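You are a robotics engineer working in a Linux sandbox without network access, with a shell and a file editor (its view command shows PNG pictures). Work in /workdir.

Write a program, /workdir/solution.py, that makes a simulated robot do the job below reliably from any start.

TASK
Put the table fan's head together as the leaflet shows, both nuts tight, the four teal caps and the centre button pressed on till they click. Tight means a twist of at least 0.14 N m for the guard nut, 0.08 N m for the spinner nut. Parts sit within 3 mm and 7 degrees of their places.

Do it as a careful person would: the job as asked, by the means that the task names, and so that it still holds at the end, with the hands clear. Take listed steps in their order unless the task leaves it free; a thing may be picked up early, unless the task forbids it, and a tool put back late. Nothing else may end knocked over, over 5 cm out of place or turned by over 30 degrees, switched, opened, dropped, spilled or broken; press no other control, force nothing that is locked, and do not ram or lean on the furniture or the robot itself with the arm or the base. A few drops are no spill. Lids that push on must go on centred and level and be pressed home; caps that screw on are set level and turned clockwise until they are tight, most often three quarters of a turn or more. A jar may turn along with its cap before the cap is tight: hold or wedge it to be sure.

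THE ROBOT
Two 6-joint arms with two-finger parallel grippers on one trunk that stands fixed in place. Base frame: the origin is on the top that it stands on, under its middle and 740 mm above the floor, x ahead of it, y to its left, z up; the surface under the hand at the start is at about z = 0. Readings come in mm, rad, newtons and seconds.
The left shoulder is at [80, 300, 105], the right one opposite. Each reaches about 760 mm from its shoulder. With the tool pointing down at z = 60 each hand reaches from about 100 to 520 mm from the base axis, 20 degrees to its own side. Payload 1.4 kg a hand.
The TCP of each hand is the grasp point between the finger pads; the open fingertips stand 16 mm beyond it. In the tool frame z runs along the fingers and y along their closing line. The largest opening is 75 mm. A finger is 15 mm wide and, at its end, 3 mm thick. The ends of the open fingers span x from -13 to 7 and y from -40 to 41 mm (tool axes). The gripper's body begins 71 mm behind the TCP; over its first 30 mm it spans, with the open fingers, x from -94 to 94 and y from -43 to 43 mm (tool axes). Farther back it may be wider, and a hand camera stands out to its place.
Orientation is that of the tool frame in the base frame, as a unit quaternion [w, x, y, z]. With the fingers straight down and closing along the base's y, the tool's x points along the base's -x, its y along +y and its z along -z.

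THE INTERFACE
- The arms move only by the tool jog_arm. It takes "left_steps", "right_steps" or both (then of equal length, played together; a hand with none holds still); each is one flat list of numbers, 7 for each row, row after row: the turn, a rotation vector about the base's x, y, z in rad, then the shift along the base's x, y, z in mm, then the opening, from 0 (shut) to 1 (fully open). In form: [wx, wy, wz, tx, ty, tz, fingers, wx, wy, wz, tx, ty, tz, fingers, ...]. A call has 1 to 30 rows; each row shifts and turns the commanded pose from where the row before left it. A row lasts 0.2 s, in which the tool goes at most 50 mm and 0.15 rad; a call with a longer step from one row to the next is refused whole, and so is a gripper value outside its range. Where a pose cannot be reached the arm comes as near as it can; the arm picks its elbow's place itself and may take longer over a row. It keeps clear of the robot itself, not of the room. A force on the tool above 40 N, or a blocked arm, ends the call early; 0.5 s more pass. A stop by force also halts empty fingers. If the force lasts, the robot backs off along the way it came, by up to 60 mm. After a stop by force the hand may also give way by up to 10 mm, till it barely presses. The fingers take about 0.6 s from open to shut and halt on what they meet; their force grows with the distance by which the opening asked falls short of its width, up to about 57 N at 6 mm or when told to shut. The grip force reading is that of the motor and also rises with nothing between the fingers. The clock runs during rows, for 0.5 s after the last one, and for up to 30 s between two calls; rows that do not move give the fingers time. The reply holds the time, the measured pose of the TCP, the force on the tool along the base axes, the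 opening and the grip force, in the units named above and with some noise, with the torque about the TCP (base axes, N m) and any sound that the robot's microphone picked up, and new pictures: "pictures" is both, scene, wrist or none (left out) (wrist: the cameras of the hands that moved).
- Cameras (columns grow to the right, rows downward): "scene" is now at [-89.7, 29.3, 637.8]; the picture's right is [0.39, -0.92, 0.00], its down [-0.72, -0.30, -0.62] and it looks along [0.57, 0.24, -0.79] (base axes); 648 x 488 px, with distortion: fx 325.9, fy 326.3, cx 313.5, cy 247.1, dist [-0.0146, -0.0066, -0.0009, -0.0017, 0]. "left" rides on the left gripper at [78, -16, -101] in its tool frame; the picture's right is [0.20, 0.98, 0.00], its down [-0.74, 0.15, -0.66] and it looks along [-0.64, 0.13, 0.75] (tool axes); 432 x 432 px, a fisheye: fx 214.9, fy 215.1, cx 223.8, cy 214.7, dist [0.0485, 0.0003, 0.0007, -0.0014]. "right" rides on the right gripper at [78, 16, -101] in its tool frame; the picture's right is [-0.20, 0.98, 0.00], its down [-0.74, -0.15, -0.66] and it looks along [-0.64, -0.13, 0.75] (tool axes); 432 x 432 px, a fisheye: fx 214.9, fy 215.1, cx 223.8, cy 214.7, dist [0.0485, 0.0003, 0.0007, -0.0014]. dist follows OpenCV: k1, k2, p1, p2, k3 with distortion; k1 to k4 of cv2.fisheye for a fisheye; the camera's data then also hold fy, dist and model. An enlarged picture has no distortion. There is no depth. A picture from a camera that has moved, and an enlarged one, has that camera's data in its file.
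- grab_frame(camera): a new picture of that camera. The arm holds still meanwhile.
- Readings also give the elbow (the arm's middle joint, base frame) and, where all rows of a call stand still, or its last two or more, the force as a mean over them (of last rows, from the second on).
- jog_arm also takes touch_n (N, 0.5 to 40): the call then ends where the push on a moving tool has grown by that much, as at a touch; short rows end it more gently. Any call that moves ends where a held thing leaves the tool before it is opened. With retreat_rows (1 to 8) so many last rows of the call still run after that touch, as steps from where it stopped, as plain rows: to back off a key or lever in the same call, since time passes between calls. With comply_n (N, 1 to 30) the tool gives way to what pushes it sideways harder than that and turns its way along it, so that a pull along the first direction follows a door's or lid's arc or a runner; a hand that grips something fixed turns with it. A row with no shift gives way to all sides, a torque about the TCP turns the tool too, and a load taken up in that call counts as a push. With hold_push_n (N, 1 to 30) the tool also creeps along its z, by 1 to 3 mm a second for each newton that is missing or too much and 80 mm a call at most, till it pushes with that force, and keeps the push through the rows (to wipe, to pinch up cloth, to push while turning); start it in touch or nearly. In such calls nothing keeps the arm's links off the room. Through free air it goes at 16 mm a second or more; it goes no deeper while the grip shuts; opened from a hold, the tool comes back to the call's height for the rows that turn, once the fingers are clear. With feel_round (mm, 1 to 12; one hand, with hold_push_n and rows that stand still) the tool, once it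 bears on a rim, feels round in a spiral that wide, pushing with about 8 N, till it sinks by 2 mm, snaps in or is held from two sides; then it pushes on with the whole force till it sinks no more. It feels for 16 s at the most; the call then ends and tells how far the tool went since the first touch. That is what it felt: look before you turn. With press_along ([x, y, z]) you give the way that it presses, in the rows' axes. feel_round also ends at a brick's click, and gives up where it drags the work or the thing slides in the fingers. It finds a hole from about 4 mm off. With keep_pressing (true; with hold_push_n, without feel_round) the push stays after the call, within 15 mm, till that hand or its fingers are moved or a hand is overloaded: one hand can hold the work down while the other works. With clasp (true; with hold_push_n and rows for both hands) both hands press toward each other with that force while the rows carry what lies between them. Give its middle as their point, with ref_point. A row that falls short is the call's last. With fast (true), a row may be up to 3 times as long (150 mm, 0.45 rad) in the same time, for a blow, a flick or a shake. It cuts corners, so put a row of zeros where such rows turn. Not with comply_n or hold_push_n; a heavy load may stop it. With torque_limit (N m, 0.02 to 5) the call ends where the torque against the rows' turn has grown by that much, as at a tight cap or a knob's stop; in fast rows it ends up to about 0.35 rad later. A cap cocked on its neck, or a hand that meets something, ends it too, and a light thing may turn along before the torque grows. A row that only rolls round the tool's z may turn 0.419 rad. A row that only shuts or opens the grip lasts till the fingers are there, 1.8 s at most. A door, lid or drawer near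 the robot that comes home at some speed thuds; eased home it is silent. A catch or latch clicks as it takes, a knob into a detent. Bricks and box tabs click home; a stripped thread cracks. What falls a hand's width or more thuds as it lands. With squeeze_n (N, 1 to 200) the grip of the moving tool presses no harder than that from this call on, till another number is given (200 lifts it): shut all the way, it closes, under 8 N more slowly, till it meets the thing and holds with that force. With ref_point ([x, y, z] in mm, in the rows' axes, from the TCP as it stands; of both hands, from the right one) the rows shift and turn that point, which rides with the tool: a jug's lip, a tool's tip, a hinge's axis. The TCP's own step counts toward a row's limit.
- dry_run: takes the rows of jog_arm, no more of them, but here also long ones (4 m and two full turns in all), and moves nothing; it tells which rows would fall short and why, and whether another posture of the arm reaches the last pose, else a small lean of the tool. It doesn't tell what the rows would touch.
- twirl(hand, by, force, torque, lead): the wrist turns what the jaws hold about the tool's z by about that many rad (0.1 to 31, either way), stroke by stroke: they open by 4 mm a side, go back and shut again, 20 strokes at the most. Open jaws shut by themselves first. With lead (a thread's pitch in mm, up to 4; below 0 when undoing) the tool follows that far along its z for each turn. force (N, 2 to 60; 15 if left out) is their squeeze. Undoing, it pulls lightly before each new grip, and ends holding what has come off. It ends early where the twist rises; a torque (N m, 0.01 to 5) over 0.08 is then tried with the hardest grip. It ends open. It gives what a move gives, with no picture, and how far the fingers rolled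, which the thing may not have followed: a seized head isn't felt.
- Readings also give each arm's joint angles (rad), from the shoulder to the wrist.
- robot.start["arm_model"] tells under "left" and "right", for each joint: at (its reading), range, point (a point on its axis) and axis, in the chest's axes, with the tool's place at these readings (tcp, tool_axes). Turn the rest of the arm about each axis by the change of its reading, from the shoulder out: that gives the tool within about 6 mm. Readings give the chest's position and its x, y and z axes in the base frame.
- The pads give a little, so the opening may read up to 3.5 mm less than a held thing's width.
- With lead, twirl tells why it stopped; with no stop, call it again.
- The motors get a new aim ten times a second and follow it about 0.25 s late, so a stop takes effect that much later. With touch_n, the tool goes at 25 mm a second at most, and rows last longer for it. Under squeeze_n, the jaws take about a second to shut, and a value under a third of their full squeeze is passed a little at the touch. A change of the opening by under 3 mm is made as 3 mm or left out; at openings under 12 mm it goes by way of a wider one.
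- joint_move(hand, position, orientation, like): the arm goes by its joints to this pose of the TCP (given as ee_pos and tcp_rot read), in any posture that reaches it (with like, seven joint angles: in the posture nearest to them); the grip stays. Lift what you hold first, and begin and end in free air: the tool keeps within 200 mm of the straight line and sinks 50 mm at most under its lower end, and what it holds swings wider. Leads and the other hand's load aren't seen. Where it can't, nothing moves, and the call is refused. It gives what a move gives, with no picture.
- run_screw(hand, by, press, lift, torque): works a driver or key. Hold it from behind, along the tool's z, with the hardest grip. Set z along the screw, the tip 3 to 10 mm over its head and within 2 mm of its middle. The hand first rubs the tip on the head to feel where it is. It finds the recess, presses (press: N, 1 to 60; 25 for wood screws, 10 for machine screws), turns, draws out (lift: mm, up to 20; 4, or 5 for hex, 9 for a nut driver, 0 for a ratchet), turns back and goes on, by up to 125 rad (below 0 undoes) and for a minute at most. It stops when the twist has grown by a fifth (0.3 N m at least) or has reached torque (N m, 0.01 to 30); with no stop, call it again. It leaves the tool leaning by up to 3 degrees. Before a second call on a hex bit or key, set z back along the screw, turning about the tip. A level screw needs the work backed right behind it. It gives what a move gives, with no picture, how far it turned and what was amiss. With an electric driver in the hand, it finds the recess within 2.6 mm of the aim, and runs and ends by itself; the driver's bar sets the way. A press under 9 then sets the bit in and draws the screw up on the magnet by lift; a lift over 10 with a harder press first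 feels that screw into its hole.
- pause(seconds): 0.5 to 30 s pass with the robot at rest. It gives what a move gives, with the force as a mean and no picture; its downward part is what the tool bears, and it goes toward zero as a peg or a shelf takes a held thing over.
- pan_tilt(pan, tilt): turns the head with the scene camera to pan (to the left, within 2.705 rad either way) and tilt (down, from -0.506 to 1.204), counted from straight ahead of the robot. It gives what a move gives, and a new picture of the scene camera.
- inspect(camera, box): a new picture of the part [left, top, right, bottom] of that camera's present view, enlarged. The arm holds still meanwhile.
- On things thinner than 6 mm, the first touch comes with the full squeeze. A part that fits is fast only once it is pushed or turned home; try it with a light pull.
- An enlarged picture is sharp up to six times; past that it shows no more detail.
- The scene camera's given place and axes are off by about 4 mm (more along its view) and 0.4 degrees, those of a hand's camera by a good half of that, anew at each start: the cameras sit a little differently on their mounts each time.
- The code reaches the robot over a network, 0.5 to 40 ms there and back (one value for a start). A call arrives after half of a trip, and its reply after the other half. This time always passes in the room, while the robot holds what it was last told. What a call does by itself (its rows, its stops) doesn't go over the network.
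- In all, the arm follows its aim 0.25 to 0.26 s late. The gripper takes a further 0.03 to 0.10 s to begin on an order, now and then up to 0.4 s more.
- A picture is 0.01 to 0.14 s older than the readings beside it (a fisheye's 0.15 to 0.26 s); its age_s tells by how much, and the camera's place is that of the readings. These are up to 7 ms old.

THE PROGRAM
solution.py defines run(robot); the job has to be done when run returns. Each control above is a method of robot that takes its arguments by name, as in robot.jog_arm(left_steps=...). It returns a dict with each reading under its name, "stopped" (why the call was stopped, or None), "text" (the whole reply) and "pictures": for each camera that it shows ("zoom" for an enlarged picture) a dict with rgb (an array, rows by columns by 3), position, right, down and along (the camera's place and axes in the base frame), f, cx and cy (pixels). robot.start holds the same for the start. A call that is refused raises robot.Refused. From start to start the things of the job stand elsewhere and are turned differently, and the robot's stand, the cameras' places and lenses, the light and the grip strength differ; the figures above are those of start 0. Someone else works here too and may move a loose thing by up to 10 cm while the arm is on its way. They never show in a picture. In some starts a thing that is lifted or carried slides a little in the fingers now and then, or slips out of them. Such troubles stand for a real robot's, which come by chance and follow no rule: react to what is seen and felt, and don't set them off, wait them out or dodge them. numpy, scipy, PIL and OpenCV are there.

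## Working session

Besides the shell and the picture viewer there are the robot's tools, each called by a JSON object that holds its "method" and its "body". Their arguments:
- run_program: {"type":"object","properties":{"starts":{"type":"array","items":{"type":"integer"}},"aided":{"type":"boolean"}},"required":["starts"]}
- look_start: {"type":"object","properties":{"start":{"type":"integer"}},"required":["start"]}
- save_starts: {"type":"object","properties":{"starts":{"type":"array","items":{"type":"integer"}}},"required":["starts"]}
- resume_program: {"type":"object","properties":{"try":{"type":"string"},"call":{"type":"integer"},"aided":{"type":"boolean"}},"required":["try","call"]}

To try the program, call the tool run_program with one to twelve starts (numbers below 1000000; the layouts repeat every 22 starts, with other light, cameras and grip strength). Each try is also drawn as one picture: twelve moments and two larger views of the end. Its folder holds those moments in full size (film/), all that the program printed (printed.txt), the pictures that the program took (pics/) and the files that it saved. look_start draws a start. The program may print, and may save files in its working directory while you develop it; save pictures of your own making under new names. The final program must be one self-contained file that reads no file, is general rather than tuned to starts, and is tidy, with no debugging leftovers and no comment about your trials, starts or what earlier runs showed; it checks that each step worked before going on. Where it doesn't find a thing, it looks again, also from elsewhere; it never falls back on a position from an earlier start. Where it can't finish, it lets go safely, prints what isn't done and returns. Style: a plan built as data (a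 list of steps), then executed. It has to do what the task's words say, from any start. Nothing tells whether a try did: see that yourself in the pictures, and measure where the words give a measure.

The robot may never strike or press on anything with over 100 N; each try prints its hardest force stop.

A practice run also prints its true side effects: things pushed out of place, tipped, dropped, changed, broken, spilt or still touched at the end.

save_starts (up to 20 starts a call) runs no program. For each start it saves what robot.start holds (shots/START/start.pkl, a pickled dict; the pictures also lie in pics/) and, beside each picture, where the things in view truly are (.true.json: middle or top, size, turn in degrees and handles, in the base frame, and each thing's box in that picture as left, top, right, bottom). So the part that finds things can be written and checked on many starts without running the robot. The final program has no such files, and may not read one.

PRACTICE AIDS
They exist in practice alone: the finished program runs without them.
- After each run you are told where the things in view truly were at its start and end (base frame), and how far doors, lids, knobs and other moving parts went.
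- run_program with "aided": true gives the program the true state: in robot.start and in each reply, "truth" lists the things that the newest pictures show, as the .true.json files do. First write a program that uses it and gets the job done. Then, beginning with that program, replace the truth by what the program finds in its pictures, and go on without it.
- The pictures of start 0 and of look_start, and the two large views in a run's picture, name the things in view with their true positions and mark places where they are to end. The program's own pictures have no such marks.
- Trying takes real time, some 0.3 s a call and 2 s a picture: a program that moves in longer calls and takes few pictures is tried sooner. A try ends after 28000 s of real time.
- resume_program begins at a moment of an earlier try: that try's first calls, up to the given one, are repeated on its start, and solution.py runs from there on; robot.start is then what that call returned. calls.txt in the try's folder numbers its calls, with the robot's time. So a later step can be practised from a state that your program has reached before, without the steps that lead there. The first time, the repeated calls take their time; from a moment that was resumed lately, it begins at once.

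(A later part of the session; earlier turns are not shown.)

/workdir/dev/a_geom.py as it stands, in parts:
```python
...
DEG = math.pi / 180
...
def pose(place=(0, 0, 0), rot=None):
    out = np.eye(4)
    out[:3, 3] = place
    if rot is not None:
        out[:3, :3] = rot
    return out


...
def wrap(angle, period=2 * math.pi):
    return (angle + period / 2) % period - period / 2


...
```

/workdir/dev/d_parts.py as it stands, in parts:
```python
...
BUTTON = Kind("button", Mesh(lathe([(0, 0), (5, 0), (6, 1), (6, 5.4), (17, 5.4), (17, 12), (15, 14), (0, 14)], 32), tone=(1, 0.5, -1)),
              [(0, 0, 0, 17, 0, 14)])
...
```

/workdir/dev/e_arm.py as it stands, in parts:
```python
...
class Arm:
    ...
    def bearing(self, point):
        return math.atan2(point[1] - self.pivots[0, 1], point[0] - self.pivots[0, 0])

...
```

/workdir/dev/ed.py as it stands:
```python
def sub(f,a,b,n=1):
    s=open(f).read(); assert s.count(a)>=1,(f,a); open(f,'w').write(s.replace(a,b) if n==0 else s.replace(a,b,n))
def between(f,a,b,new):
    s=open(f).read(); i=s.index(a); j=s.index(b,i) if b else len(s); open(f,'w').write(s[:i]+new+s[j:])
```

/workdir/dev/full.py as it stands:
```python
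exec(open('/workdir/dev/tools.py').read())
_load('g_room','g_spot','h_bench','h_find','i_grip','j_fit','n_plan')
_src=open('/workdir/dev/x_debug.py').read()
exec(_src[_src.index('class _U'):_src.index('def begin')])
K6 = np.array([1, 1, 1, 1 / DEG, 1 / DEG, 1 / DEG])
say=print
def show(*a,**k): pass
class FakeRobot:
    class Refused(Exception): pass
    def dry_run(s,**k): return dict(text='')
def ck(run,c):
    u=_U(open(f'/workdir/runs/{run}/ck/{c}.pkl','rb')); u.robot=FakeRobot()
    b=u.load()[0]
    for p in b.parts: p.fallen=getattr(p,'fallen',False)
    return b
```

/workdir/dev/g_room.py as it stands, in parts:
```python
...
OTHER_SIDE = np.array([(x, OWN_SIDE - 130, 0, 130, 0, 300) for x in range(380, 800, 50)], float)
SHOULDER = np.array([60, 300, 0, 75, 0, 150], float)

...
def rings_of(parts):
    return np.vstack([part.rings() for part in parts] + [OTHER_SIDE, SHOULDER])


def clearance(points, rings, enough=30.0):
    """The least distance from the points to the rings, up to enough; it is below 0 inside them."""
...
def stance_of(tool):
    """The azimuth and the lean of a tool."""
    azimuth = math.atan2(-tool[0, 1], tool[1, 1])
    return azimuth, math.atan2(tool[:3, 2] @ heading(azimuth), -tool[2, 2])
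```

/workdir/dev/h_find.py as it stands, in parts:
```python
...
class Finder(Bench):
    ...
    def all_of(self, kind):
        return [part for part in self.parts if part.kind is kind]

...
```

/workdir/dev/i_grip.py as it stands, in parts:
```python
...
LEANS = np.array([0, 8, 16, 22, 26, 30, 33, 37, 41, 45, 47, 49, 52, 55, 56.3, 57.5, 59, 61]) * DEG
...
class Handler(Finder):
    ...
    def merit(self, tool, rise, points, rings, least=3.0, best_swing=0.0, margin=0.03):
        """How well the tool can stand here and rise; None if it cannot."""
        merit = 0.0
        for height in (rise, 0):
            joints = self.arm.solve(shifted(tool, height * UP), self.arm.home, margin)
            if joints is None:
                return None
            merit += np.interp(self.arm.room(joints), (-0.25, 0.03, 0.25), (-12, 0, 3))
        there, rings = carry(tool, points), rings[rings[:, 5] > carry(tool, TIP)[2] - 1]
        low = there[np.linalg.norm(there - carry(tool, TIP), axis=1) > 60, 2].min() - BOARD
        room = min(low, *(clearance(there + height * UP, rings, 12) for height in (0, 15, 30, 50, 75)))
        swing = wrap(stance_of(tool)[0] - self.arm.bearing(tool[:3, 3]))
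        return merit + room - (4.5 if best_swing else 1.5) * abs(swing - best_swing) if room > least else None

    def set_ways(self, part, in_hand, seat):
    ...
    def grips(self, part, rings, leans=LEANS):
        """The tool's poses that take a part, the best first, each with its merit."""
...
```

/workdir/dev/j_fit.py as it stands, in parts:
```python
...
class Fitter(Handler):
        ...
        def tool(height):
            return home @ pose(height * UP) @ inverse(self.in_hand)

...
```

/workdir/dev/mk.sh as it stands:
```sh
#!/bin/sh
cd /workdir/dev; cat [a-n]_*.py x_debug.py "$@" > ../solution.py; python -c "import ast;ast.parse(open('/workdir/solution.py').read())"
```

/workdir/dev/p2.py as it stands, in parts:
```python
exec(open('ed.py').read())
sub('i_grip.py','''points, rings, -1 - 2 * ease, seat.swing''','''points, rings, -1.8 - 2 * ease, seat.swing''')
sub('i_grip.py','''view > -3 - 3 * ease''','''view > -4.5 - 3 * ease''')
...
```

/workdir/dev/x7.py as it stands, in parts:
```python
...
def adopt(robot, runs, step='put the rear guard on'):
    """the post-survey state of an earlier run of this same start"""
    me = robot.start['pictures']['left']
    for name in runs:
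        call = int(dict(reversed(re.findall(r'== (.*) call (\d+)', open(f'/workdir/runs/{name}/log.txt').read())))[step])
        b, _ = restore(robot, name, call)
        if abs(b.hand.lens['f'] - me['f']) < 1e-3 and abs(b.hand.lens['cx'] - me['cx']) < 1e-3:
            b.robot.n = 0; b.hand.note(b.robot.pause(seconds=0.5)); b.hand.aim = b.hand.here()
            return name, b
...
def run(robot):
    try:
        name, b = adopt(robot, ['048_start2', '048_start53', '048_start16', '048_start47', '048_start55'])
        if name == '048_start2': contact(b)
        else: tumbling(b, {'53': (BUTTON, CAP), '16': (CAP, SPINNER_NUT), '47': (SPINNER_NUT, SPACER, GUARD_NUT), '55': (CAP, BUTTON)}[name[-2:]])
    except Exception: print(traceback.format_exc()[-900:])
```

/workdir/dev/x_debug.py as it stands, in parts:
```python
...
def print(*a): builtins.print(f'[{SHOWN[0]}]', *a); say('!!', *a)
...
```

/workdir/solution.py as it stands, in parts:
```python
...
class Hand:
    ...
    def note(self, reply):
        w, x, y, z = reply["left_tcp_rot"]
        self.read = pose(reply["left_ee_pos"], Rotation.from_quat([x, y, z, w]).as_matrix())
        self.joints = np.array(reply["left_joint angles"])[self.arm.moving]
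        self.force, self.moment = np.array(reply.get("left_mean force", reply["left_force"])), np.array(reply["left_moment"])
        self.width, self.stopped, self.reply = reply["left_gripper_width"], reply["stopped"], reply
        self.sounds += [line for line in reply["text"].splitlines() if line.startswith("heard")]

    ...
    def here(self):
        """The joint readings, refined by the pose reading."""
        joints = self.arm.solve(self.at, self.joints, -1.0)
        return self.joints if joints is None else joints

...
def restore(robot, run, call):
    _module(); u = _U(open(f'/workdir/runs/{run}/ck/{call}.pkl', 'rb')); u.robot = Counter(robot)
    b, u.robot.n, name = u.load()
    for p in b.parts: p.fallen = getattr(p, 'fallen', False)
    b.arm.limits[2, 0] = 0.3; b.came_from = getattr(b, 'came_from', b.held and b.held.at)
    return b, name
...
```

{"method": "run_program", "body": {"starts": [2,53,16,47,55]}}

```text
start 2: the program ran to its end; ended at 53 s after 47 calls; force stops 0; side effects: none; picture: runs/049_start2/film.png
truly, at the start (base frame, mm): rear guard middle [775.0, 83.0, 35.0], turned 180.0 degrees; shaft spacer middle [535.0, 260.0, 24.0], turned -180.0 degrees; fan propeller middle [641.0, 278.0, 21.0], turned 159.0 degrees; front guard middle [260.0, 83.0, 32.0], turned 180.0 degrees; guard nut middle [476.0, 197.0, 17.0], turned 100.0 degrees; spinner nut middle [403.0, 124.0, 20.0], turned 87.0 degrees; guard cap middle [323.0, 265.0, 18.0], turned -54.0 degrees; guard cap middle [473.0, 275.0, 18.0], turned 95.0 degrees; guard cap middle [356.0, 242.0, 18.0], turned 107.0 degrees; guard cap middle [316.0, 203.0, 18.0], turned -9.0 degrees; centre button middle [234.0, 271.0, 18.0], turned 124.0 degrees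; fan head leaflet middle [439.0, -161.0, 133.0], turned -174.0 degrees; fan job board middle [510.0, 145.0, 21.0], turned 180.0 degrees; fan housing middle [510.0, 100.0, 69.0], turned 180.0 degrees
truly, at the end (base frame, mm): rear guard middle [775.0, 83.0, 35.0], turned 180.0 degrees; shaft spacer middle [535.0, 260.0, 24.0], turned -180.0 degrees; fan propeller middle [641.0, 278.0, 21.0], turned 159.0 degrees; front guard middle [260.0, 83.0, 32.0], turned 180.0 degrees; guard nut middle [476.0, 197.0, 17.0], turned 100.0 degrees; spinner nut middle [403.0, 124.0, 20.0], turned 87.0 degrees; guard cap middle [323.0, 265.0, 18.0], turned -54.0 degrees; guard cap middle [473.0, 275.0, 18.0], turned 95.0 degrees; guard cap middle [356.0, 242.0, 18.0], turned 107.0 degrees; guard cap middle [316.0, 203.0, 18.0], turned -9.0 degrees; centre button middle [234.0, 271.0, 18.0], turned 124.0 degrees; fan head leaflet middle [439.0, -161.0, 133.0], turned -174.0 degrees; fan job board middle [510.0, 145.0, 21.0], turned 180.0 degrees; fan housing middle [510.0, 100.0, 69.0], turned 180.0 degrees

start 53: the program ran to its end; ended at 48 s after 37 calls; force stops 0; side effects: none; picture: runs/049_start53/film.png
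truly, at the start (base frame, mm): rear guard middle [775.0, 83.0, 35.0], turned -180.0 degrees; shaft spacer middle [535.0, 260.0, 24.0], turned -180.0 degrees; fan propeller middle [698.0, 261.0, 21.0], turned -177.0 degrees; front guard middle [195.0, 96.0, 32.0], turned -180.0 degrees; guard nut middle [490.0, 205.0, 17.0], turned -180.0 degrees; spinner nut middle [572.0, 271.0, 20.0], turned 82.0 degrees; guard cap middle [332.0, 105.0, 18.0], turned 138.0 degrees; guard cap middle [422.0, 265.0, 18.0], turned -180.0 degrees; guard cap middle [389.0, 126.0, 18.0], turned 109.0 degrees; guard cap middle [425.0, 214.0, 18.0], turned -121.0 degrees; centre button middle [228.0, 294.0, 18.0], turned -113.0 degrees; fan head leaflet middle [484.0, -181.0, 133.0], turned 175.0 degrees; fan job board middle [510.0, 145.0, 21.0], turned -180.0 degrees; fan housing middle [510.0, 100.0, 69.0], turned -180.0 degrees
truly, at the end (base frame, mm): rear guard middle [775.0, 83.0, 35.0], turned 180.0 degrees; shaft spacer middle [535.0, 260.0, 24.0], turned -180.0 degrees; fan propeller middle [698.0, 261.0, 21.0], turned -177.0 degrees; front guard middle [195.0, 96.0, 32.0], turned -180.0 degrees; guard nut middle [490.0, 205.0, 17.0], turned 180.0 degrees; spinner nut middle [572.0, 271.0, 20.0], turned 82.0 degrees; guard cap middle [332.0, 105.0, 18.0], turned 138.0 degrees; guard cap middle [422.0, 265.0, 18.0], turned 180.0 degrees; guard cap middle [389.0, 126.0, 18.0], turned 109.0 degrees; guard cap middle [425.0, 214.0, 18.0], turned -121.0 degrees; centre button middle [228.0, 294.0, 18.0], turned -113.0 degrees; fan head leaflet middle [484.0, -181.0, 133.0], turned 175.0 degrees; fan job board middle [510.0, 145.0, 21.0], turned 180.0 degrees; fan housing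 middle [510.0, 100.0, 69.0], turned 180.0 degrees

start 16: the program ran to its end; ended at 48 s after 38 calls; force stops 0; side effects: none; picture: runs/049_start16/film.png
truly, at the start (base frame, mm): rear guard middle [775.0, 83.0, 35.0], turned -180.0 degrees; shaft spacer middle [535.0, 260.0, 24.0], turned -180.0 degrees; fan propeller middle [642.0, 231.0, 21.0], turned 180.0 degrees; front guard middle [260.0, 83.0, 32.0], turned -180.0 degrees; guard nut middle [490.0, 205.0, 17.0], turned -180.0 degrees; spinner nut middle [428.0, 155.0, 20.0], turned -10.0 degrees; guard cap middle [404.0, 245.0, 18.0], turned 62.0 degrees; guard cap middle [306.0, 254.0, 18.0], turned -122.0 degrees; guard cap middle [472.0, 267.0, 18.0], turned 171.0 degrees; guard cap middle [323.0, 205.0, 18.0], turned -139.0 degrees; centre button middle [251.0, 212.0, 18.0], turned -177.0 degrees; fan job board middle [510.0, 145.0, 21.0], turned 180.0 degrees; fan housing middle [510.0, 100.0, 69.0], turned 180.0 degrees; fan head leaflet middle [585.0, -163.0, 133.0], turned -177.0 degrees
truly, at the end (base frame, mm): rear guard middle [775.0, 83.0, 35.0], turned -180.0 degrees; shaft spacer middle [535.0, 260.0, 24.0], turned -180.0 degrees; fan propeller middle [642.0, 231.0, 21.0], turned 180.0 degrees; front guard middle [260.0, 83.0, 32.0], turned -180.0 degrees; guard nut middle [490.0, 205.0, 17.0], turned -180.0 degrees; spinner nut middle [428.0, 155.0, 20.0], turned -10.0 degrees; guard cap middle [404.0, 245.0, 18.0], turned 62.0 degrees; guard cap middle [306.0, 254.0, 18.0], turned -122.0 degrees; guard cap middle [472.0, 267.0, 18.0], turned 171.0 degrees; guard cap middle [323.0, 205.0, 18.0], turned -139.0 degrees; centre button middle [251.0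, 212.0, 18.0], turned -177.0 degrees; fan head leaflet middle [585.0, -163.0, 133.0], turned -177.0 degrees; fan job board middle [510.0, 145.0, 21.0], turned 180.0 degrees; fan housing middle [510.0, 100.0, 69.0], turned 180.0 degrees

start 47: the program ran to its end; ended at 50 s after 37 calls; force stops 0; side effects: none; picture: runs/049_start47/film.png
truly, at the start (base frame, mm): rear guard middle [775.0, 83.0, 35.0], turned -180.0 degrees; shaft spacer middle [535.0, 260.0, 24.0], turned -180.0 degrees; fan propeller middle [705.0, 248.0, 21.0], turned 97.0 degrees; front guard middle [260.0, 83.0, 32.0], turned 180.0 degrees; guard nut middle [490.0, 205.0, 17.0], turned 180.0 degrees; spinner nut middle [380.0, 224.0, 20.0], turned -39.0 degrees; guard cap middle [410.0, 266.0, 18.0], turned 156.0 degrees; guard cap middle [499.0, 266.0, 18.0], turned -74.0 degrees; guard cap middle [422.0, 215.0, 18.0], turned 1.0 degrees; guard cap middle [448.0, 269.0, 18.0], turned -170.0 degrees; centre button middle [281.0, 213.0, 18.0], turned -64.0 degrees; fan head leaflet middle [446.0, -151.0, 133.0], turned 177.0 degrees; fan job board middle [510.0, 145.0, 21.0], turned -180.0 degrees; fan housing middle [510.0, 100.0, 69.0], turned -180.0 degrees
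truly, at the end (base frame, mm): rear guard middle [775.0, 83.0, 35.0], turned -180.0 degrees; shaft spacer middle [535.0, 260.0, 24.0], turned -180.0 degrees; fan propeller middle [705.0, 248.0, 21.0], turned 97.0 degrees; front guard middle [260.0, 83.0, 32.0], turned 180.0 degrees; guard nut middle [490.0, 205.0, 17.0], turned 180.0 degrees; spinner nut middle [380.0, 224.0, 20.0], turned -39.0 degrees; guard cap middle [410.0, 266.0, 18.0], turned 156.0 degrees; guard cap middle [499.0, 266.0, 18.0], turned -74.0 degrees; guard cap middle [422.0, 215.0, 18.0], turned 1.0 degrees; guard cap middle [448.0, 269.0, 18.0], turned -170.0 degrees; centre button middle [281.0, 213.0, 18.0], turned -64.0 degrees; fan head leaflet middle [446.0, -151.0, 133.0], turned 177.0 degrees; fan job board middle [510.0, 145.0, 21.0], turned -180.0 degrees; fan housing middle [510.0, 100.0, 69.0], turned -180.0 degrees

start 55: the program ran to its end; ended at 1 s after 2 calls; force stops 0; side effects: none; picture: runs/049_start55/film.png
truly, at the start (base frame, mm): rear guard middle [775.0, 83.0, 35.0], turned 180.0 degrees; shaft spacer middle [535.0, 260.0, 24.0], turned -180.0 degrees; fan propeller middle [648.0, 269.0, 21.0], turned -46.0 degrees; front guard middle [192.0, 114.0, 32.0], turned -98.0 degrees; guard nut middle [490.0, 205.0, 17.0], turned 180.0 degrees; spinner nut middle [395.0, 148.0, 20.0], turned 75.0 degrees; guard cap middle [349.0, 181.0, 18.0], turned -100.0 degrees; guard cap middle [377.0, 246.0, 18.0], turned 19.0 degrees; guard cap middle [411.0, 98.0, 18.0], turned -95.0 degrees; guard cap middle [303.0, 246.0, 18.0], turned -177.0 degrees; centre button middle [246.0, 303.0, 18.0], turned -172.0 degrees; fan head leaflet middle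 [474.0, -182.0, 133.0], turned 176.0 degrees; fan job board middle [510.0, 145.0, 21.0], turned -180.0 degrees; fan housing middle [510.0, 100.0, 69.0], turned -180.0 degrees; stabiliser job board middle [510.0, -63.0, -173.0], turned 180.0 degrees
truly, at the end (base frame, mm): rear guard middle [775.0, 83.0, 35.0], turned 180.0 degrees; shaft spacer middle [535.0, 260.0, 24.0], turned -180.0 degrees; fan propeller middle [648.0, 269.0, 21.0], turned -46.0 degrees; front guard middle [192.0, 114.0, 32.0], turned -98.0 degrees; guard nut middle [490.0, 205.0, 17.0], turned 180.0 degrees; spinner nut middle [395.0, 148.0, 20.0], turned 75.0 degrees; guard cap middle [349.0, 181.0, 18.0], turned -100.0 degrees; guard cap middle [377.0, 246.0, 18.0], turned 19.0 degrees; guard cap middle [411.0, 98.0, 18.0], turned -95.0 degrees; guard cap middle [303.0, 246.0, 18.0], turned -177.0 degrees; centre button middle [246.0, 303.0, 18.0], turned -172.0 degrees; fan head leaflet middle [474.0, -182.0, 133.0], turned 176.0 degrees; fan job board middle [510.0, 145.0, 21.0], turned -180.0 degrees; fan housing middle [510.0, 100.0, 69.0], turned -180.0 degrees; stabiliser job board middle [510.0, -63.0, -173.0], turned 180.0 degrees
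[0] Traceback (most recent call last):
  File "solution.py", line 2205, in run
    if name == '048_start2': contact(b)
                             ~~~~~~~^^^
  File "solution.py", line 2174, in contact
    b.robot.pan_tilt(pan=1.0, tilt=1.05)
    ~~~~~~~~~~~~~~~~^^^^^^^^^^^^^^^^^^^^
  File "solution.py", line 2113, in g
    s.n += 1; r = f(**kw)
                  ~^^^^^^
           ~~~~~~~~~~~~^^
Refused: no such method
```

```bash
cd /workdir/runs; for s in 2 53; do cut -c1-230 049_start$s/log.txt | grep -v 'stops so far'; done; python - <<'EOF'
import cv2,numpy as np
ims=[cv2.imread('/workdir/runs/049_start2/'+f) for f in ('scene0.png','scene-30.png')]
cv2.imwrite('/workdir/pics/m.png',np.clip(np.hstack(ims)*1.7,0,255).astype(np.uint8))
EOF
```

```text
[0] (0, 0, 32) [-0.07 -0.60 2.52 0.85 1.15 -0.73] aim [-0.06 -0.61 2.52 0.87 1.16 -0.71] t12 tip [256.24 270.85 52.97] az-39.7 lean33.3 w47.9 g0.0 F [2.07 1.62 0.55] M [-0.06 0.09 -0.35]
[0] (0, 0, 22) [-0.07 -0.60 2.52 0.85 1.15 -0.73] aim [-0.06 -0.61 2.56 0.82 1.16 -0.71] t19 tip [256.24 270.85 52.97] az-39.7 lean33.3 w47.9 g0.0 F [1.94 1.41 0.45] M [-0.03 0.12 -0.36]
[0] (0, 0, 12) [-0.07 -0.60 2.52 0.85 1.15 -0.73] aim [-0.06 -0.60 2.60 0.78 1.16 -0.71] t23 tip [256.24 270.85 52.97] az-39.7 lean33.3 w47.9 g0.0 F [2.01 1.62 0.13] M [-0.04 0.14 -0.35]
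[0] (0, 0, 4) [-0.07 -0.60 2.52 0.85 1.15 -0.73] aim [-0.06 -0.59 2.63 0.74 1.16 -0.71] t26 tip [256.24 270.85 52.97] az-39.7 lean33.3 w47.9 g0.0 F [2.18 1.57 0.53] M [-0.05 0.13 -0.33]
[0] (0, 0, 0) [-0.07 -0.60 2.52 0.85 1.15 -0.73] aim [-0.06 -0.59 2.64 0.72 1.16 -0.71] t29 tip [256.24 270.85 52.97] az-39.7 lean33.3 w47.9 g0.0 F [2.13 1.67 0.40] M [-0.01 0.16 -0.34]
[0] (0, 0, 20) [-0.07 -0.60 2.52 0.85 1.15 -0.73] aim [-0.06 -0.61 2.57 0.82 1.16 -0.71] t36 tip [256.24 270.85 52.97] az-39.7 lean33.3 w47.9 g0.0 F [2.30 1.61 0.41] M [-0.01 0.13 -0.31]
[0] (-10, 0, 20) [-0.07 -0.60 2.52 0.85 1.15 -0.73] aim [-0.06 -0.66 2.58 0.85 1.15 -0.71] t43 tip [256.24 270.85 52.97] az-39.7 lean33.3 w47.9 g0.0 F [1.77 1.59 0.59] M [-0.04 0.13 -0.34]
[0] (-20, 0, 20) [-0.07 -0.60 2.52 0.85 1.15 -0.73] aim [-0.06 -0.71 2.60 0.89 1.15 -0.72] t46 tip [256.24 270.85 52.97] az-39.7 lean33.3 w47.9 g0.1 F [2.15 1.46 0.62] M [-0.01 0.16 -0.30]
[0] (-30, 0, 20) [-0.07 -0.60 2.52 0.85 1.15 -0.73] aim [-0.07 -0.76 2.62 0.92 1.15 -0.72] t50 tip [256.24 270.85 52.97] az-39.7 lean33.3 w47.9 g0.0 F [2.00 1.81 0.25] M [-0.04 0.13 -0.32]
[0] (-30, -10, 20) [-0.07 -0.60 2.52 0.85 1.16 -0.73] aim [0.02 -0.77 2.62 0.90 1.19 -0.64] t53 tip [256.26 270.84 52.97] az-39.7 lean33.3 w47.9 g0.1 F [1.96 1.65 -0.04] M [-0.04 0.14 -0.34]
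[0] (0, 0, 32) [-0.06 -0.62 2.52 0.87 1.16 -0.71] aim [-0.06 -0.61 2.52 0.87 1.16 -0.71] t8 tip [252.19 269.51 53.56] az-38.9 lean33.1 w48.0 g0.0 F [-0.01 -0.04 0.19] M [0.01 -0.03 0.00]
[0] (0, 0, 22) [-0.07 -0.61 2.56 0.83 1.16 -0.72] aim [-0.06 -0.61 2.56 0.82 1.16 -0.71] t11 tip [251.54 269.85 42.64] az-38.9 lean32.9 w48.0 g0.1 F [0.15 0.09 0.26] M [-0.02 0.00 -0.01]
[0] (0, 0, 12) [-0.06 -0.60 2.60 0.78 1.16 -0.71] aim [-0.06 -0.60 2.60 0.78 1.16 -0.71] t14 tip [252.16 269.00 32.78] az-38.9 lean33.0 w48.0 g0.0 F [0.03 -0.02 0.24] M [0.01 0.00 0.01]
[0] (0, 0, 4) [-0.07 -0.58 2.62 0.74 1.15 -0.72] aim [-0.06 -0.59 2.63 0.74 1.16 -0.71] t17 tip [252.35 269.41 23.98] az-39.4 lean32.9 w48.0 g0.0 F [0.20 0.10 0.03] M [0.03 0.02 0.00]
[0] (0, 0, 0) [-0.06 -0.59 2.64 0.72 1.16 -0.71] aim [-0.06 -0.59 2.64 0.72 1.16 -0.71] t22 tip [252.38 269.09 21.02] az-38.9 lean33.0 w48.0 g0.0 F [-0.48 0.16 0.75] M [-0.01 -0.05 -0.03]
[0] (0, 0, 20) [-0.06 -0.60 2.57 0.82 1.16 -0.72] aim [-0.06 -0.61 2.57 0.82 1.16 -0.71] t27 tip [251.69 268.76 40.26] az-39.3 lean32.7 w48.0 g0.1 F [-0.07 -0.11 -0.15] M [0.02 0.02 -0.01]
[0] (-10, 0, 20) [-0.07 -0.65 2.57 0.85 1.15 -0.72] aim [-0.06 -0.66 2.58 0.85 1.15 -0.71] t34 tip [245.56 269.02 43.15] az-39.2 lean33.4 w48.0 g0.0 F [0.24 0.12 0.32] M [0.01 -0.02 0.00]
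[0] (-20, 0, 20) [-0.07 -0.65 2.58 0.85 1.15 -0.72] aim [-0.06 -0.71 2.60 0.89 1.15 -0.72] t41 tip [245.45 269.05 43.04] az-39.2 lean33.4 w48.0 g0.0 F [0.03 0.07 0.17] M [-0.01 -0.01 0.03]
[0] (-30, 0, 20) [-0.07 -0.65 2.58 0.85 1.15 -0.72] aim [-0.07 -0.76 2.62 0.92 1.15 -0.72] t44 tip [245.35 269.05 43.03] az-39.2 lean33.4 w48.0 g0.1 F [0.19 -0.07 0.47] M [0.00 0.03 -0.03]
[0] (-30, -10, 20) [-0.07 -0.65 2.58 0.85 1.15 -0.72] aim [0.02 -0.77 2.62 0.90 1.19 -0.64] t48 tip [245.36 269.05 42.93] az-39.2 lean33.4 w48.0 g0.1 F [0.24 -0.02 0.10] M [0.00 0.00 -0.01]
```

View /workdir/pics/m.png

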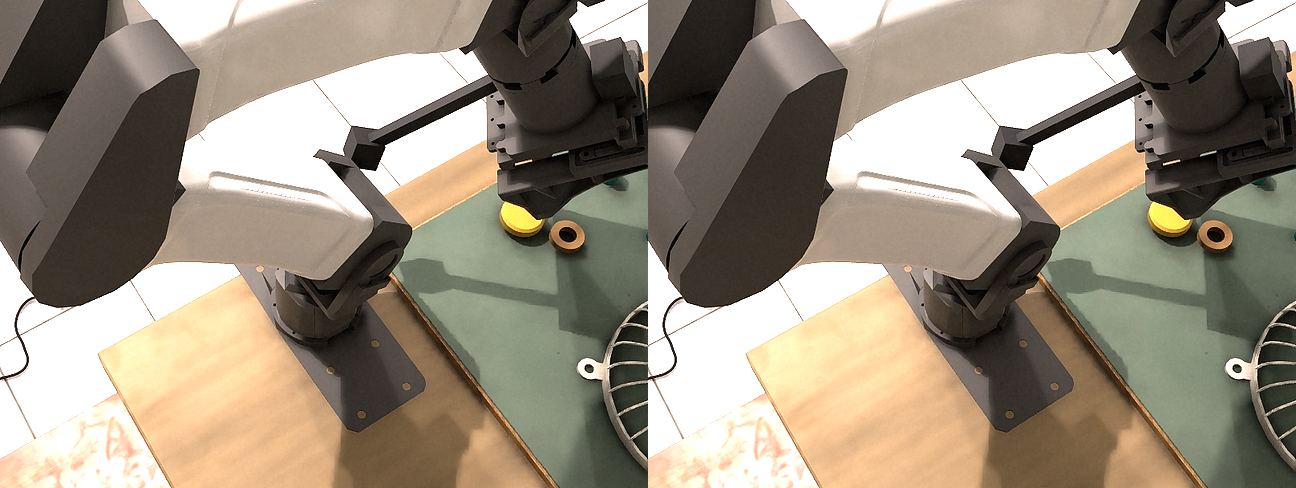

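```bash
cd /workdir/dev; cat > v6.py <<'EOF'
exec(open('/workdir/dev/full.py').read())
import time,re
say=lambda *a:None
run='047_start27'
c=dict(reversed(re.findall(r'== (.*) call (\d+)',open(f'/workdir/runs/{run}/log.txt').read())))['press the centre button on']
b=ck(run,int(c)); p=b.all_of(BUTTON)[0]; rings0=None
for R in (75,66,58):
    SHOULDER[3]=R; print('R',R)
    for y in (300,280,260,240,220,200):
        row=[]
        for x in (140,155,170,185,200):
            p.at=pose((x,y,11)); w=b.grips(p,rings_of([]),LEANS[:10])
            row.append(f'{w[0][0]:3.0f}@{stance_of(w[0][1])[0]/DEG:4.0f}/{stance_of(w[0][1])[1]/DEG:2.0f}' if w else '     -     ')
        print(y,*row)
EOF
python v6.py
```

```text
R 75
300      -           -           -        7@  45/ 0  15@ -75/33
280      -           -           -        7@  36/ 0  16@  67/33
260      -           -        1@  25/ 0   9@  27/ 8  16@ -91/33
240      -           -        7@  16/ 0  14@  49/33  16@  37/33
220  -2@   0/ 0   7@   5/ 0  11@  39/33  16@-108/33  16@ -90/33
200   8@  -6/ 8  13@  29/33  16@-117/33  16@ -99/33  17@ -81/33
R 66
300      -           -        4@  45/ 0  10@ -75/33  16@ -75/33
280      -           -        6@  35/ 0  11@ -84/33  16@  52/33
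260      -       -1@  22/ 0   7@  25/ 0  16@  57/33  16@  44/33
240      -        6@  13/ 0  10@-104/33  16@  49/33  16@  37/33
220   7@   0/ 0   9@   5/ 8  16@  39/33  16@ -93/33  17@ -75/33
200  13@-126/33  16@-121/33  16@  18/33  17@   6/33  17@  -6/33
R 58
300      -        0@  45/ 0   8@  45/ 8  16@ -75/33  16@ -60/33
280      -        2@  33/ 0   9@  35/ 8  16@ -84/33  16@ -68/33
260      -        7@  22/ 0  10@ -95/33  16@ -93/33  17@ -61/33
240   4@   8/ 0   9@  13/ 8  16@-104/33  16@ -86/33  17@   7/33
220   9@   0/ 8  16@-115/33  16@ -96/33  17@  -3/33  17@   0/33
200  16@-126/33  16@-106/33  17@ -12/33  17@  -9/33  17@  -6/33
```

```bash
cd /workdir/dev; python - <<'EOF'
exec(open('ed.py').read())
sub('g_room.py','SHOULDER = np.array([60, 300, 0, 75, 0, 150], float)','SHOULDER = np.array([(60, 300, 0, 58, 0, 150)], float)')
sub('i_grip.py','''        swing = wrap(stance_of(tool)[0] - self.arm.bearing(tool[:3, 3]))
''','''        swing = wrap(stance_of(tool)[0] - self.arm.bearing(tool[:3, 3]))
        merit += 0.4 * (clearance(there, SHOULDER, 30) - 30)
''')
sub('x7.py','''        if abs(b.hand.lens['f'] - me['f']) < 1e-3 and abs(b.hand.lens['cx'] - me['cx']) < 1e-3:''','''        if np.abs(b.hand.lens['rgb'].astype(float) - me['rgb']).mean() < 7:''')
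sub('x7.py',"['048_start2', '048_start53',","['048_start53',")
sub('v6.py','for R in (75,66,58):\n    SHOULDER[3]=R','for R in (58,):\n    SHOULDER[0,3]=R')
EOF
python v6.py; python - <<'EOF'
exec(open('/workdir/dev/full.py').read())
R=['048_start53','048_start16','048_start47','048_start55']
for r in R:
    b=ck(r,2); print(r,[round(np.abs(b.hand.lens['rgb'].astype(float)-cv2.imread(sorted(glob.glob(f'/workdir/runs/{s}/pics/*left*.png'))[0])[...,::-1]).mean(),1) for s in R], b.hand.lens['f'])
EOF
ls ../runs/048_start53/pics | head -4; sh mk.sh x7.py
```

```text
R 58
300      -      -10@  45/ 0   2@  45/ 0  10@ -75/33  15@ -75/33
280      -       -7@  33/ 0   3@  35/ 0  10@ -84/33  16@  67/33
260      -       -1@  22/ 0   4@  25/ 0  12@  57/33  16@ -91/33
240  -4@   8/ 0   3@  13/ 0  10@-104/33  15@  49/33  16@  37/33
220   3@   0/ 0   9@-115/33  14@  39/33  16@-108/33  16@ -90/33
200  11@-126/33  15@  29/33  16@-117/33  16@ -99/33  17@ -81/33
048_start53 [np.float64(4.3), np.float64(20.6), np.float64(37.8), np.float64(18.4)] 214.9
048_start16 [np.float64(20.9), np.float64(3.4), np.float64(47.4), np.float64(27.2)] 214.9
048_start47 [np.float64(42.5), np.float64(59.7), np.float64(10.1), np.float64(38.2)] 214.9
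048_start55 [np.float64(24.2), np.float64(40.4), np.float64(20.0), np.float64(12.8)] 214.9
000_left.json
000_left.png
000_right.json
000_right.png
```

```bash
cd /workdir/dev; python - <<'EOF'
exec(open('ed.py').read())
between('x7.py',"    me = robot.start","def contact",'''    me = robot.start['pictures']['left']['rgb'].astype(float)
    name = min(runs, key=lambda r: np.abs(cv2.imread(f'/workdir/runs/{r}/pics/000_left.png')[..., ::-1] - me).mean())
    call = int(dict(reversed(re.findall(r'== (.*) call (\\d+)', open(f'/workdir/runs/{name}/log.txt').read())))[step])
    b, _ = restore(robot, name, call); say(name)
    b.robot.n = 0; b.hand.note(b.robot.pause(seconds=0.5)); b.hand.aim = b.hand.here()
    return name, b
''')
EOF
sh mk.sh x7.py; python -m py_compile ../solution.py
```

```text
(no output)
```

{"method": "run_program", "body": {"starts": [53,16,47,55]}}

```text
start 53: the program ran to its end; ended at 236 s after 177 calls; force stops 0; side effects: none; picture: runs/050_start53/film.png
truly, at the start (base frame, mm): rear guard middle [775.0, 83.0, 35.0], turned -180.0 degrees; shaft spacer middle [535.0, 260.0, 24.0], turned -180.0 degrees; fan propeller middle [698.0, 261.0, 21.0], turned -177.0 degrees; front guard middle [195.0, 96.0, 32.0], turned -180.0 degrees; guard nut middle [490.0, 205.0, 17.0], turned -180.0 degrees; spinner nut middle [572.0, 271.0, 20.0], turned 82.0 degrees; guard cap middle [332.0, 105.0, 18.0], turned 138.0 degrees; guard cap middle [422.0, 265.0, 18.0], turned -180.0 degrees; guard cap middle [389.0, 126.0, 18.0], turned 109.0 degrees; guard cap middle [425.0, 214.0, 18.0], turned -121.0 degrees; centre button middle [228.0, 294.0, 18.0], turned -113.0 degrees; fan head leaflet middle [484.0, -181.0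, 133.0], turned 175.0 degrees; fan job board middle [510.0, 145.0, 21.0], turned -180.0 degrees; fan housing middle [510.0, 100.0, 69.0], turned -180.0 degrees
truly, at the end (base frame, mm): rear guard middle [775.0, 83.0, 35.0], turned 180.0 degrees; fan propeller middle [698.0, 261.0, 21.0], turned -177.0 degrees; front guard middle [195.0, 96.0, 32.0], turned -180.0 degrees; guard nut middle [490.0, 205.0, 17.0], turned 180.0 degrees; guard cap middle [332.0, 105.0, 18.0], turned 138.0 degrees; guard cap middle [422.0, 265.0, 18.0], turned -180.0 degrees; guard cap middle [341.0, 163.0, 18.0], turned 133.0 degrees; guard cap middle [425.0, 214.0, 18.0], turned -121.0 degrees; centre button middle [338.0, 262.0, 18.0], turned 177.0 degrees; fan head leaflet middle [484.0, -181.0, 133.0], turned 175.0 degrees; fan job board middle [510.0, 145.0, 21.0], turned 180.0 degrees; fan housing middle [510.0, 100.0, 69.0], turned 180.0 degrees

start 16: the program ran to its end; ended at 97 s after 79 calls; force stops 0; side effects: none; picture: runs/050_start16/film.png
truly, at the start (base frame, mm): rear guard middle [775.0, 83.0, 35.0], turned -180.0 degrees; shaft spacer middle [535.0, 260.0, 24.0], turned -180.0 degrees; fan propeller middle [642.0, 231.0, 21.0], turned 180.0 degrees; front guard middle [260.0, 83.0, 32.0], turned -180.0 degrees; guard nut middle [490.0, 205.0, 17.0], turned -180.0 degrees; spinner nut middle [428.0, 155.0, 20.0], turned -10.0 degrees; guard cap middle [404.0, 245.0, 18.0], turned 62.0 degrees; guard cap middle [306.0, 254.0, 18.0], turned -122.0 degrees; guard cap middle [472.0, 267.0, 18.0], turned 171.0 degrees; guard cap middle [323.0, 205.0, 18.0], turned -139.0 degrees; centre button middle [251.0, 212.0, 18.0],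 turned -177.0 degrees; fan job board middle [510.0, 145.0, 21.0], turned 180.0 degrees; fan housing middle [510.0, 100.0, 69.0], turned 180.0 degrees; fan head leaflet middle [585.0, -163.0, 133.0], turned -177.0 degrees
truly, at the end (base frame, mm): rear guard middle [775.0, 83.0, 35.0], turned -180.0 degrees; shaft spacer middle [535.0, 260.0, 24.0], turned -180.0 degrees; fan propeller middle [642.0, 231.0, 21.0], turned -180.0 degrees; front guard middle [260.0, 83.0, 32.0], turned -180.0 degrees; guard nut middle [490.0, 205.0, 17.0], turned -180.0 degrees; spinner nut middle [428.0, 155.0, 20.0], turned -10.0 degrees; guard cap middle [404.0, 245.0, 18.0], turned 62.0 degrees; guard cap middle [421.0, 285.0, 18.0], turned -171.0 degrees; guard cap middle [472.0, 267.0, 18.0], turned 171.0 degrees; guard cap middle [323.0, 205.0, 18.0], turned -139.0 degrees; centre button middle [251.0, 212.0, 18.0], turned -177.0 degrees; fan head leaflet middle [585.0, -163.0, 133.0], turned -177.0 degrees; fan housing middle [510.0, 100.0, 69.0], turned -180.0 degrees; fan job board middle [510.0, 145.0, 21.0], turned -180.0 degrees
[34] no room on the board to turn the spinner nut over

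start 47: the program ran to its end; ended at 210 s after 153 calls; force stops 0; side effects: none; picture: runs/050_start47/film.png
truly, at the start (base frame, mm): rear guard middle [775.0, 83.0, 35.0], turned -180.0 degrees; shaft spacer middle [535.0, 260.0, 24.0], turned -180.0 degrees; fan propeller middle [705.0, 248.0, 21.0], turned 97.0 degrees; front guard middle [260.0, 83.0, 32.0], turned 180.0 degrees; guard nut middle [490.0, 205.0, 17.0], turned 180.0 degrees; spinner nut middle [380.0, 224.0, 20.0], turned -39.0 degrees; guard cap middle [410.0, 266.0, 18.0], turned 156.0 degrees; guard cap middle [499.0, 266.0, 18.0], turned -74.0 degrees; guard cap middle [422.0, 215.0, 18.0], turned 1.0 degrees; guard cap middle [448.0, 269.0, 18.0], turned -170.0 degrees; centre button middle [281.0, 213.0, 18.0], turned -64.0 degrees; fan head leaflet middle [446.0, -151.0, 133.0], turned 177.0 degrees; fan job board middle [510.0, 145.0, 21.0], turned -180.0 degrees; fan housing middle [510.0, 100.0, 69.0], turned -180.0 degrees
truly, at the end (base frame, mm): rear guard middle [775.0, 83.0, 35.0], turned 180.0 degrees; shaft spacer middle [336.0, 280.0, 18.0], turned -46.0 degrees; fan propeller middle [705.0, 248.0, 21.0], turned 97.0 degrees; front guard middle [260.0, 83.0, 32.0], turned 180.0 degrees; guard nut middle [490.0, 205.0, 17.0], turned 180.0 degrees; spinner nut middle [315.0, 270.0, 20.0], turned 98.0 degrees; guard cap middle [326.0, 290.0, 18.0], turned 154.0 degrees; guard cap middle [499.0, 266.0, 18.0], turned -74.0 degrees; guard cap middle [422.0, 215.0, 18.0], turned 1.0 degrees; guard cap middle [448.0, 269.0, 18.0], turned -170.0 degrees; centre button middle [281.0, 213.0, 18.0], turned -64.0 degrees; fan head leaflet middle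 [446.0, -151.0, 133.0], turned 177.0 degrees; fan housing middle [510.0, 100.0, 69.0], turned 180.0 degrees; fan job board middle [510.0, 145.0, 21.0], turned 180.0 degrees
[41] the arm was stopped: stopped in row 5 (left hand): the held thing left the tool
[46] no room on the board to turn the guard nut over

start 55: the program ran to its end; ended at 181 s after 133 calls; force stops 0; side effects: none; picture: runs/050_start55/film.png
truly, at the start (base frame, mm): rear guard middle [775.0, 83.0, 35.0], turned 180.0 degrees; shaft spacer middle [535.0, 260.0, 24.0], turned -180.0 degrees; fan propeller middle [648.0, 269.0, 21.0], turned -46.0 degrees; front guard middle [192.0, 114.0, 32.0], turned -98.0 degrees; guard nut middle [490.0, 205.0, 17.0], turned 180.0 degrees; spinner nut middle [395.0, 148.0, 20.0], turned 75.0 degrees; guard cap middle [349.0, 181.0, 18.0], turned -100.0 degrees; guard cap middle [377.0, 246.0, 18.0], turned 19.0 degrees; guard cap middle [411.0, 98.0, 18.0], turned -95.0 degrees; guard cap middle [303.0, 246.0, 18.0], turned -177.0 degrees; centre button middle [246.0, 303.0, 18.0], turned -172.0 degrees; fan head leaflet middle [474.0, -182.0, 133.0], turned 176.0 degrees; fan job board middle [510.0, 145.0, 21.0], turned -180.0 degrees; fan housing middle [510.0, 100.0, 69.0], turned -180.0 degrees; stabiliser job board middle [510.0, -63.0, -173.0], turned 180.0 degrees
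truly, at the end (base frame, mm): rear guard middle [775.0, 83.0, 35.0], turned -180.0 degrees; shaft spacer middle [535.0, 260.0, 24.0], turned 180.0 degrees; fan propeller middle [648.0, 269.0, 21.0], turned -46.0 degrees; front guard middle [192.0, 114.0, 32.0], turned -98.0 degrees; guard nut middle [490.0, 205.0, 17.0], turned -180.0 degrees; spinner nut middle [395.0, 148.0, 20.0], turned 75.0 degrees; guard cap middle [349.0, 181.0, 18.0], turned -100.0 degrees; guard cap middle [377.0, 246.0, 18.0], turned 19.0 degrees; guard cap middle [411.0, 98.0, 18.0], turned -95.0 degrees; guard cap middle [347.0, 280.0, 18.0], turned 16.0 degrees; centre button middle [418.0, 223.0, 18.0], turned -36.0 degrees; fan head leaflet middle [474.0, -182.0, 133.0], turned 176.0 degrees; fan housing middle [510.0, 100.0, 69.0], turned -180.0 degrees; fan job board middle [510.0, 145.0, 21.0], turned -180.0 degrees; stabiliser job board middle [510.0, -63.0, -173.0], turned 180.0 degrees
```

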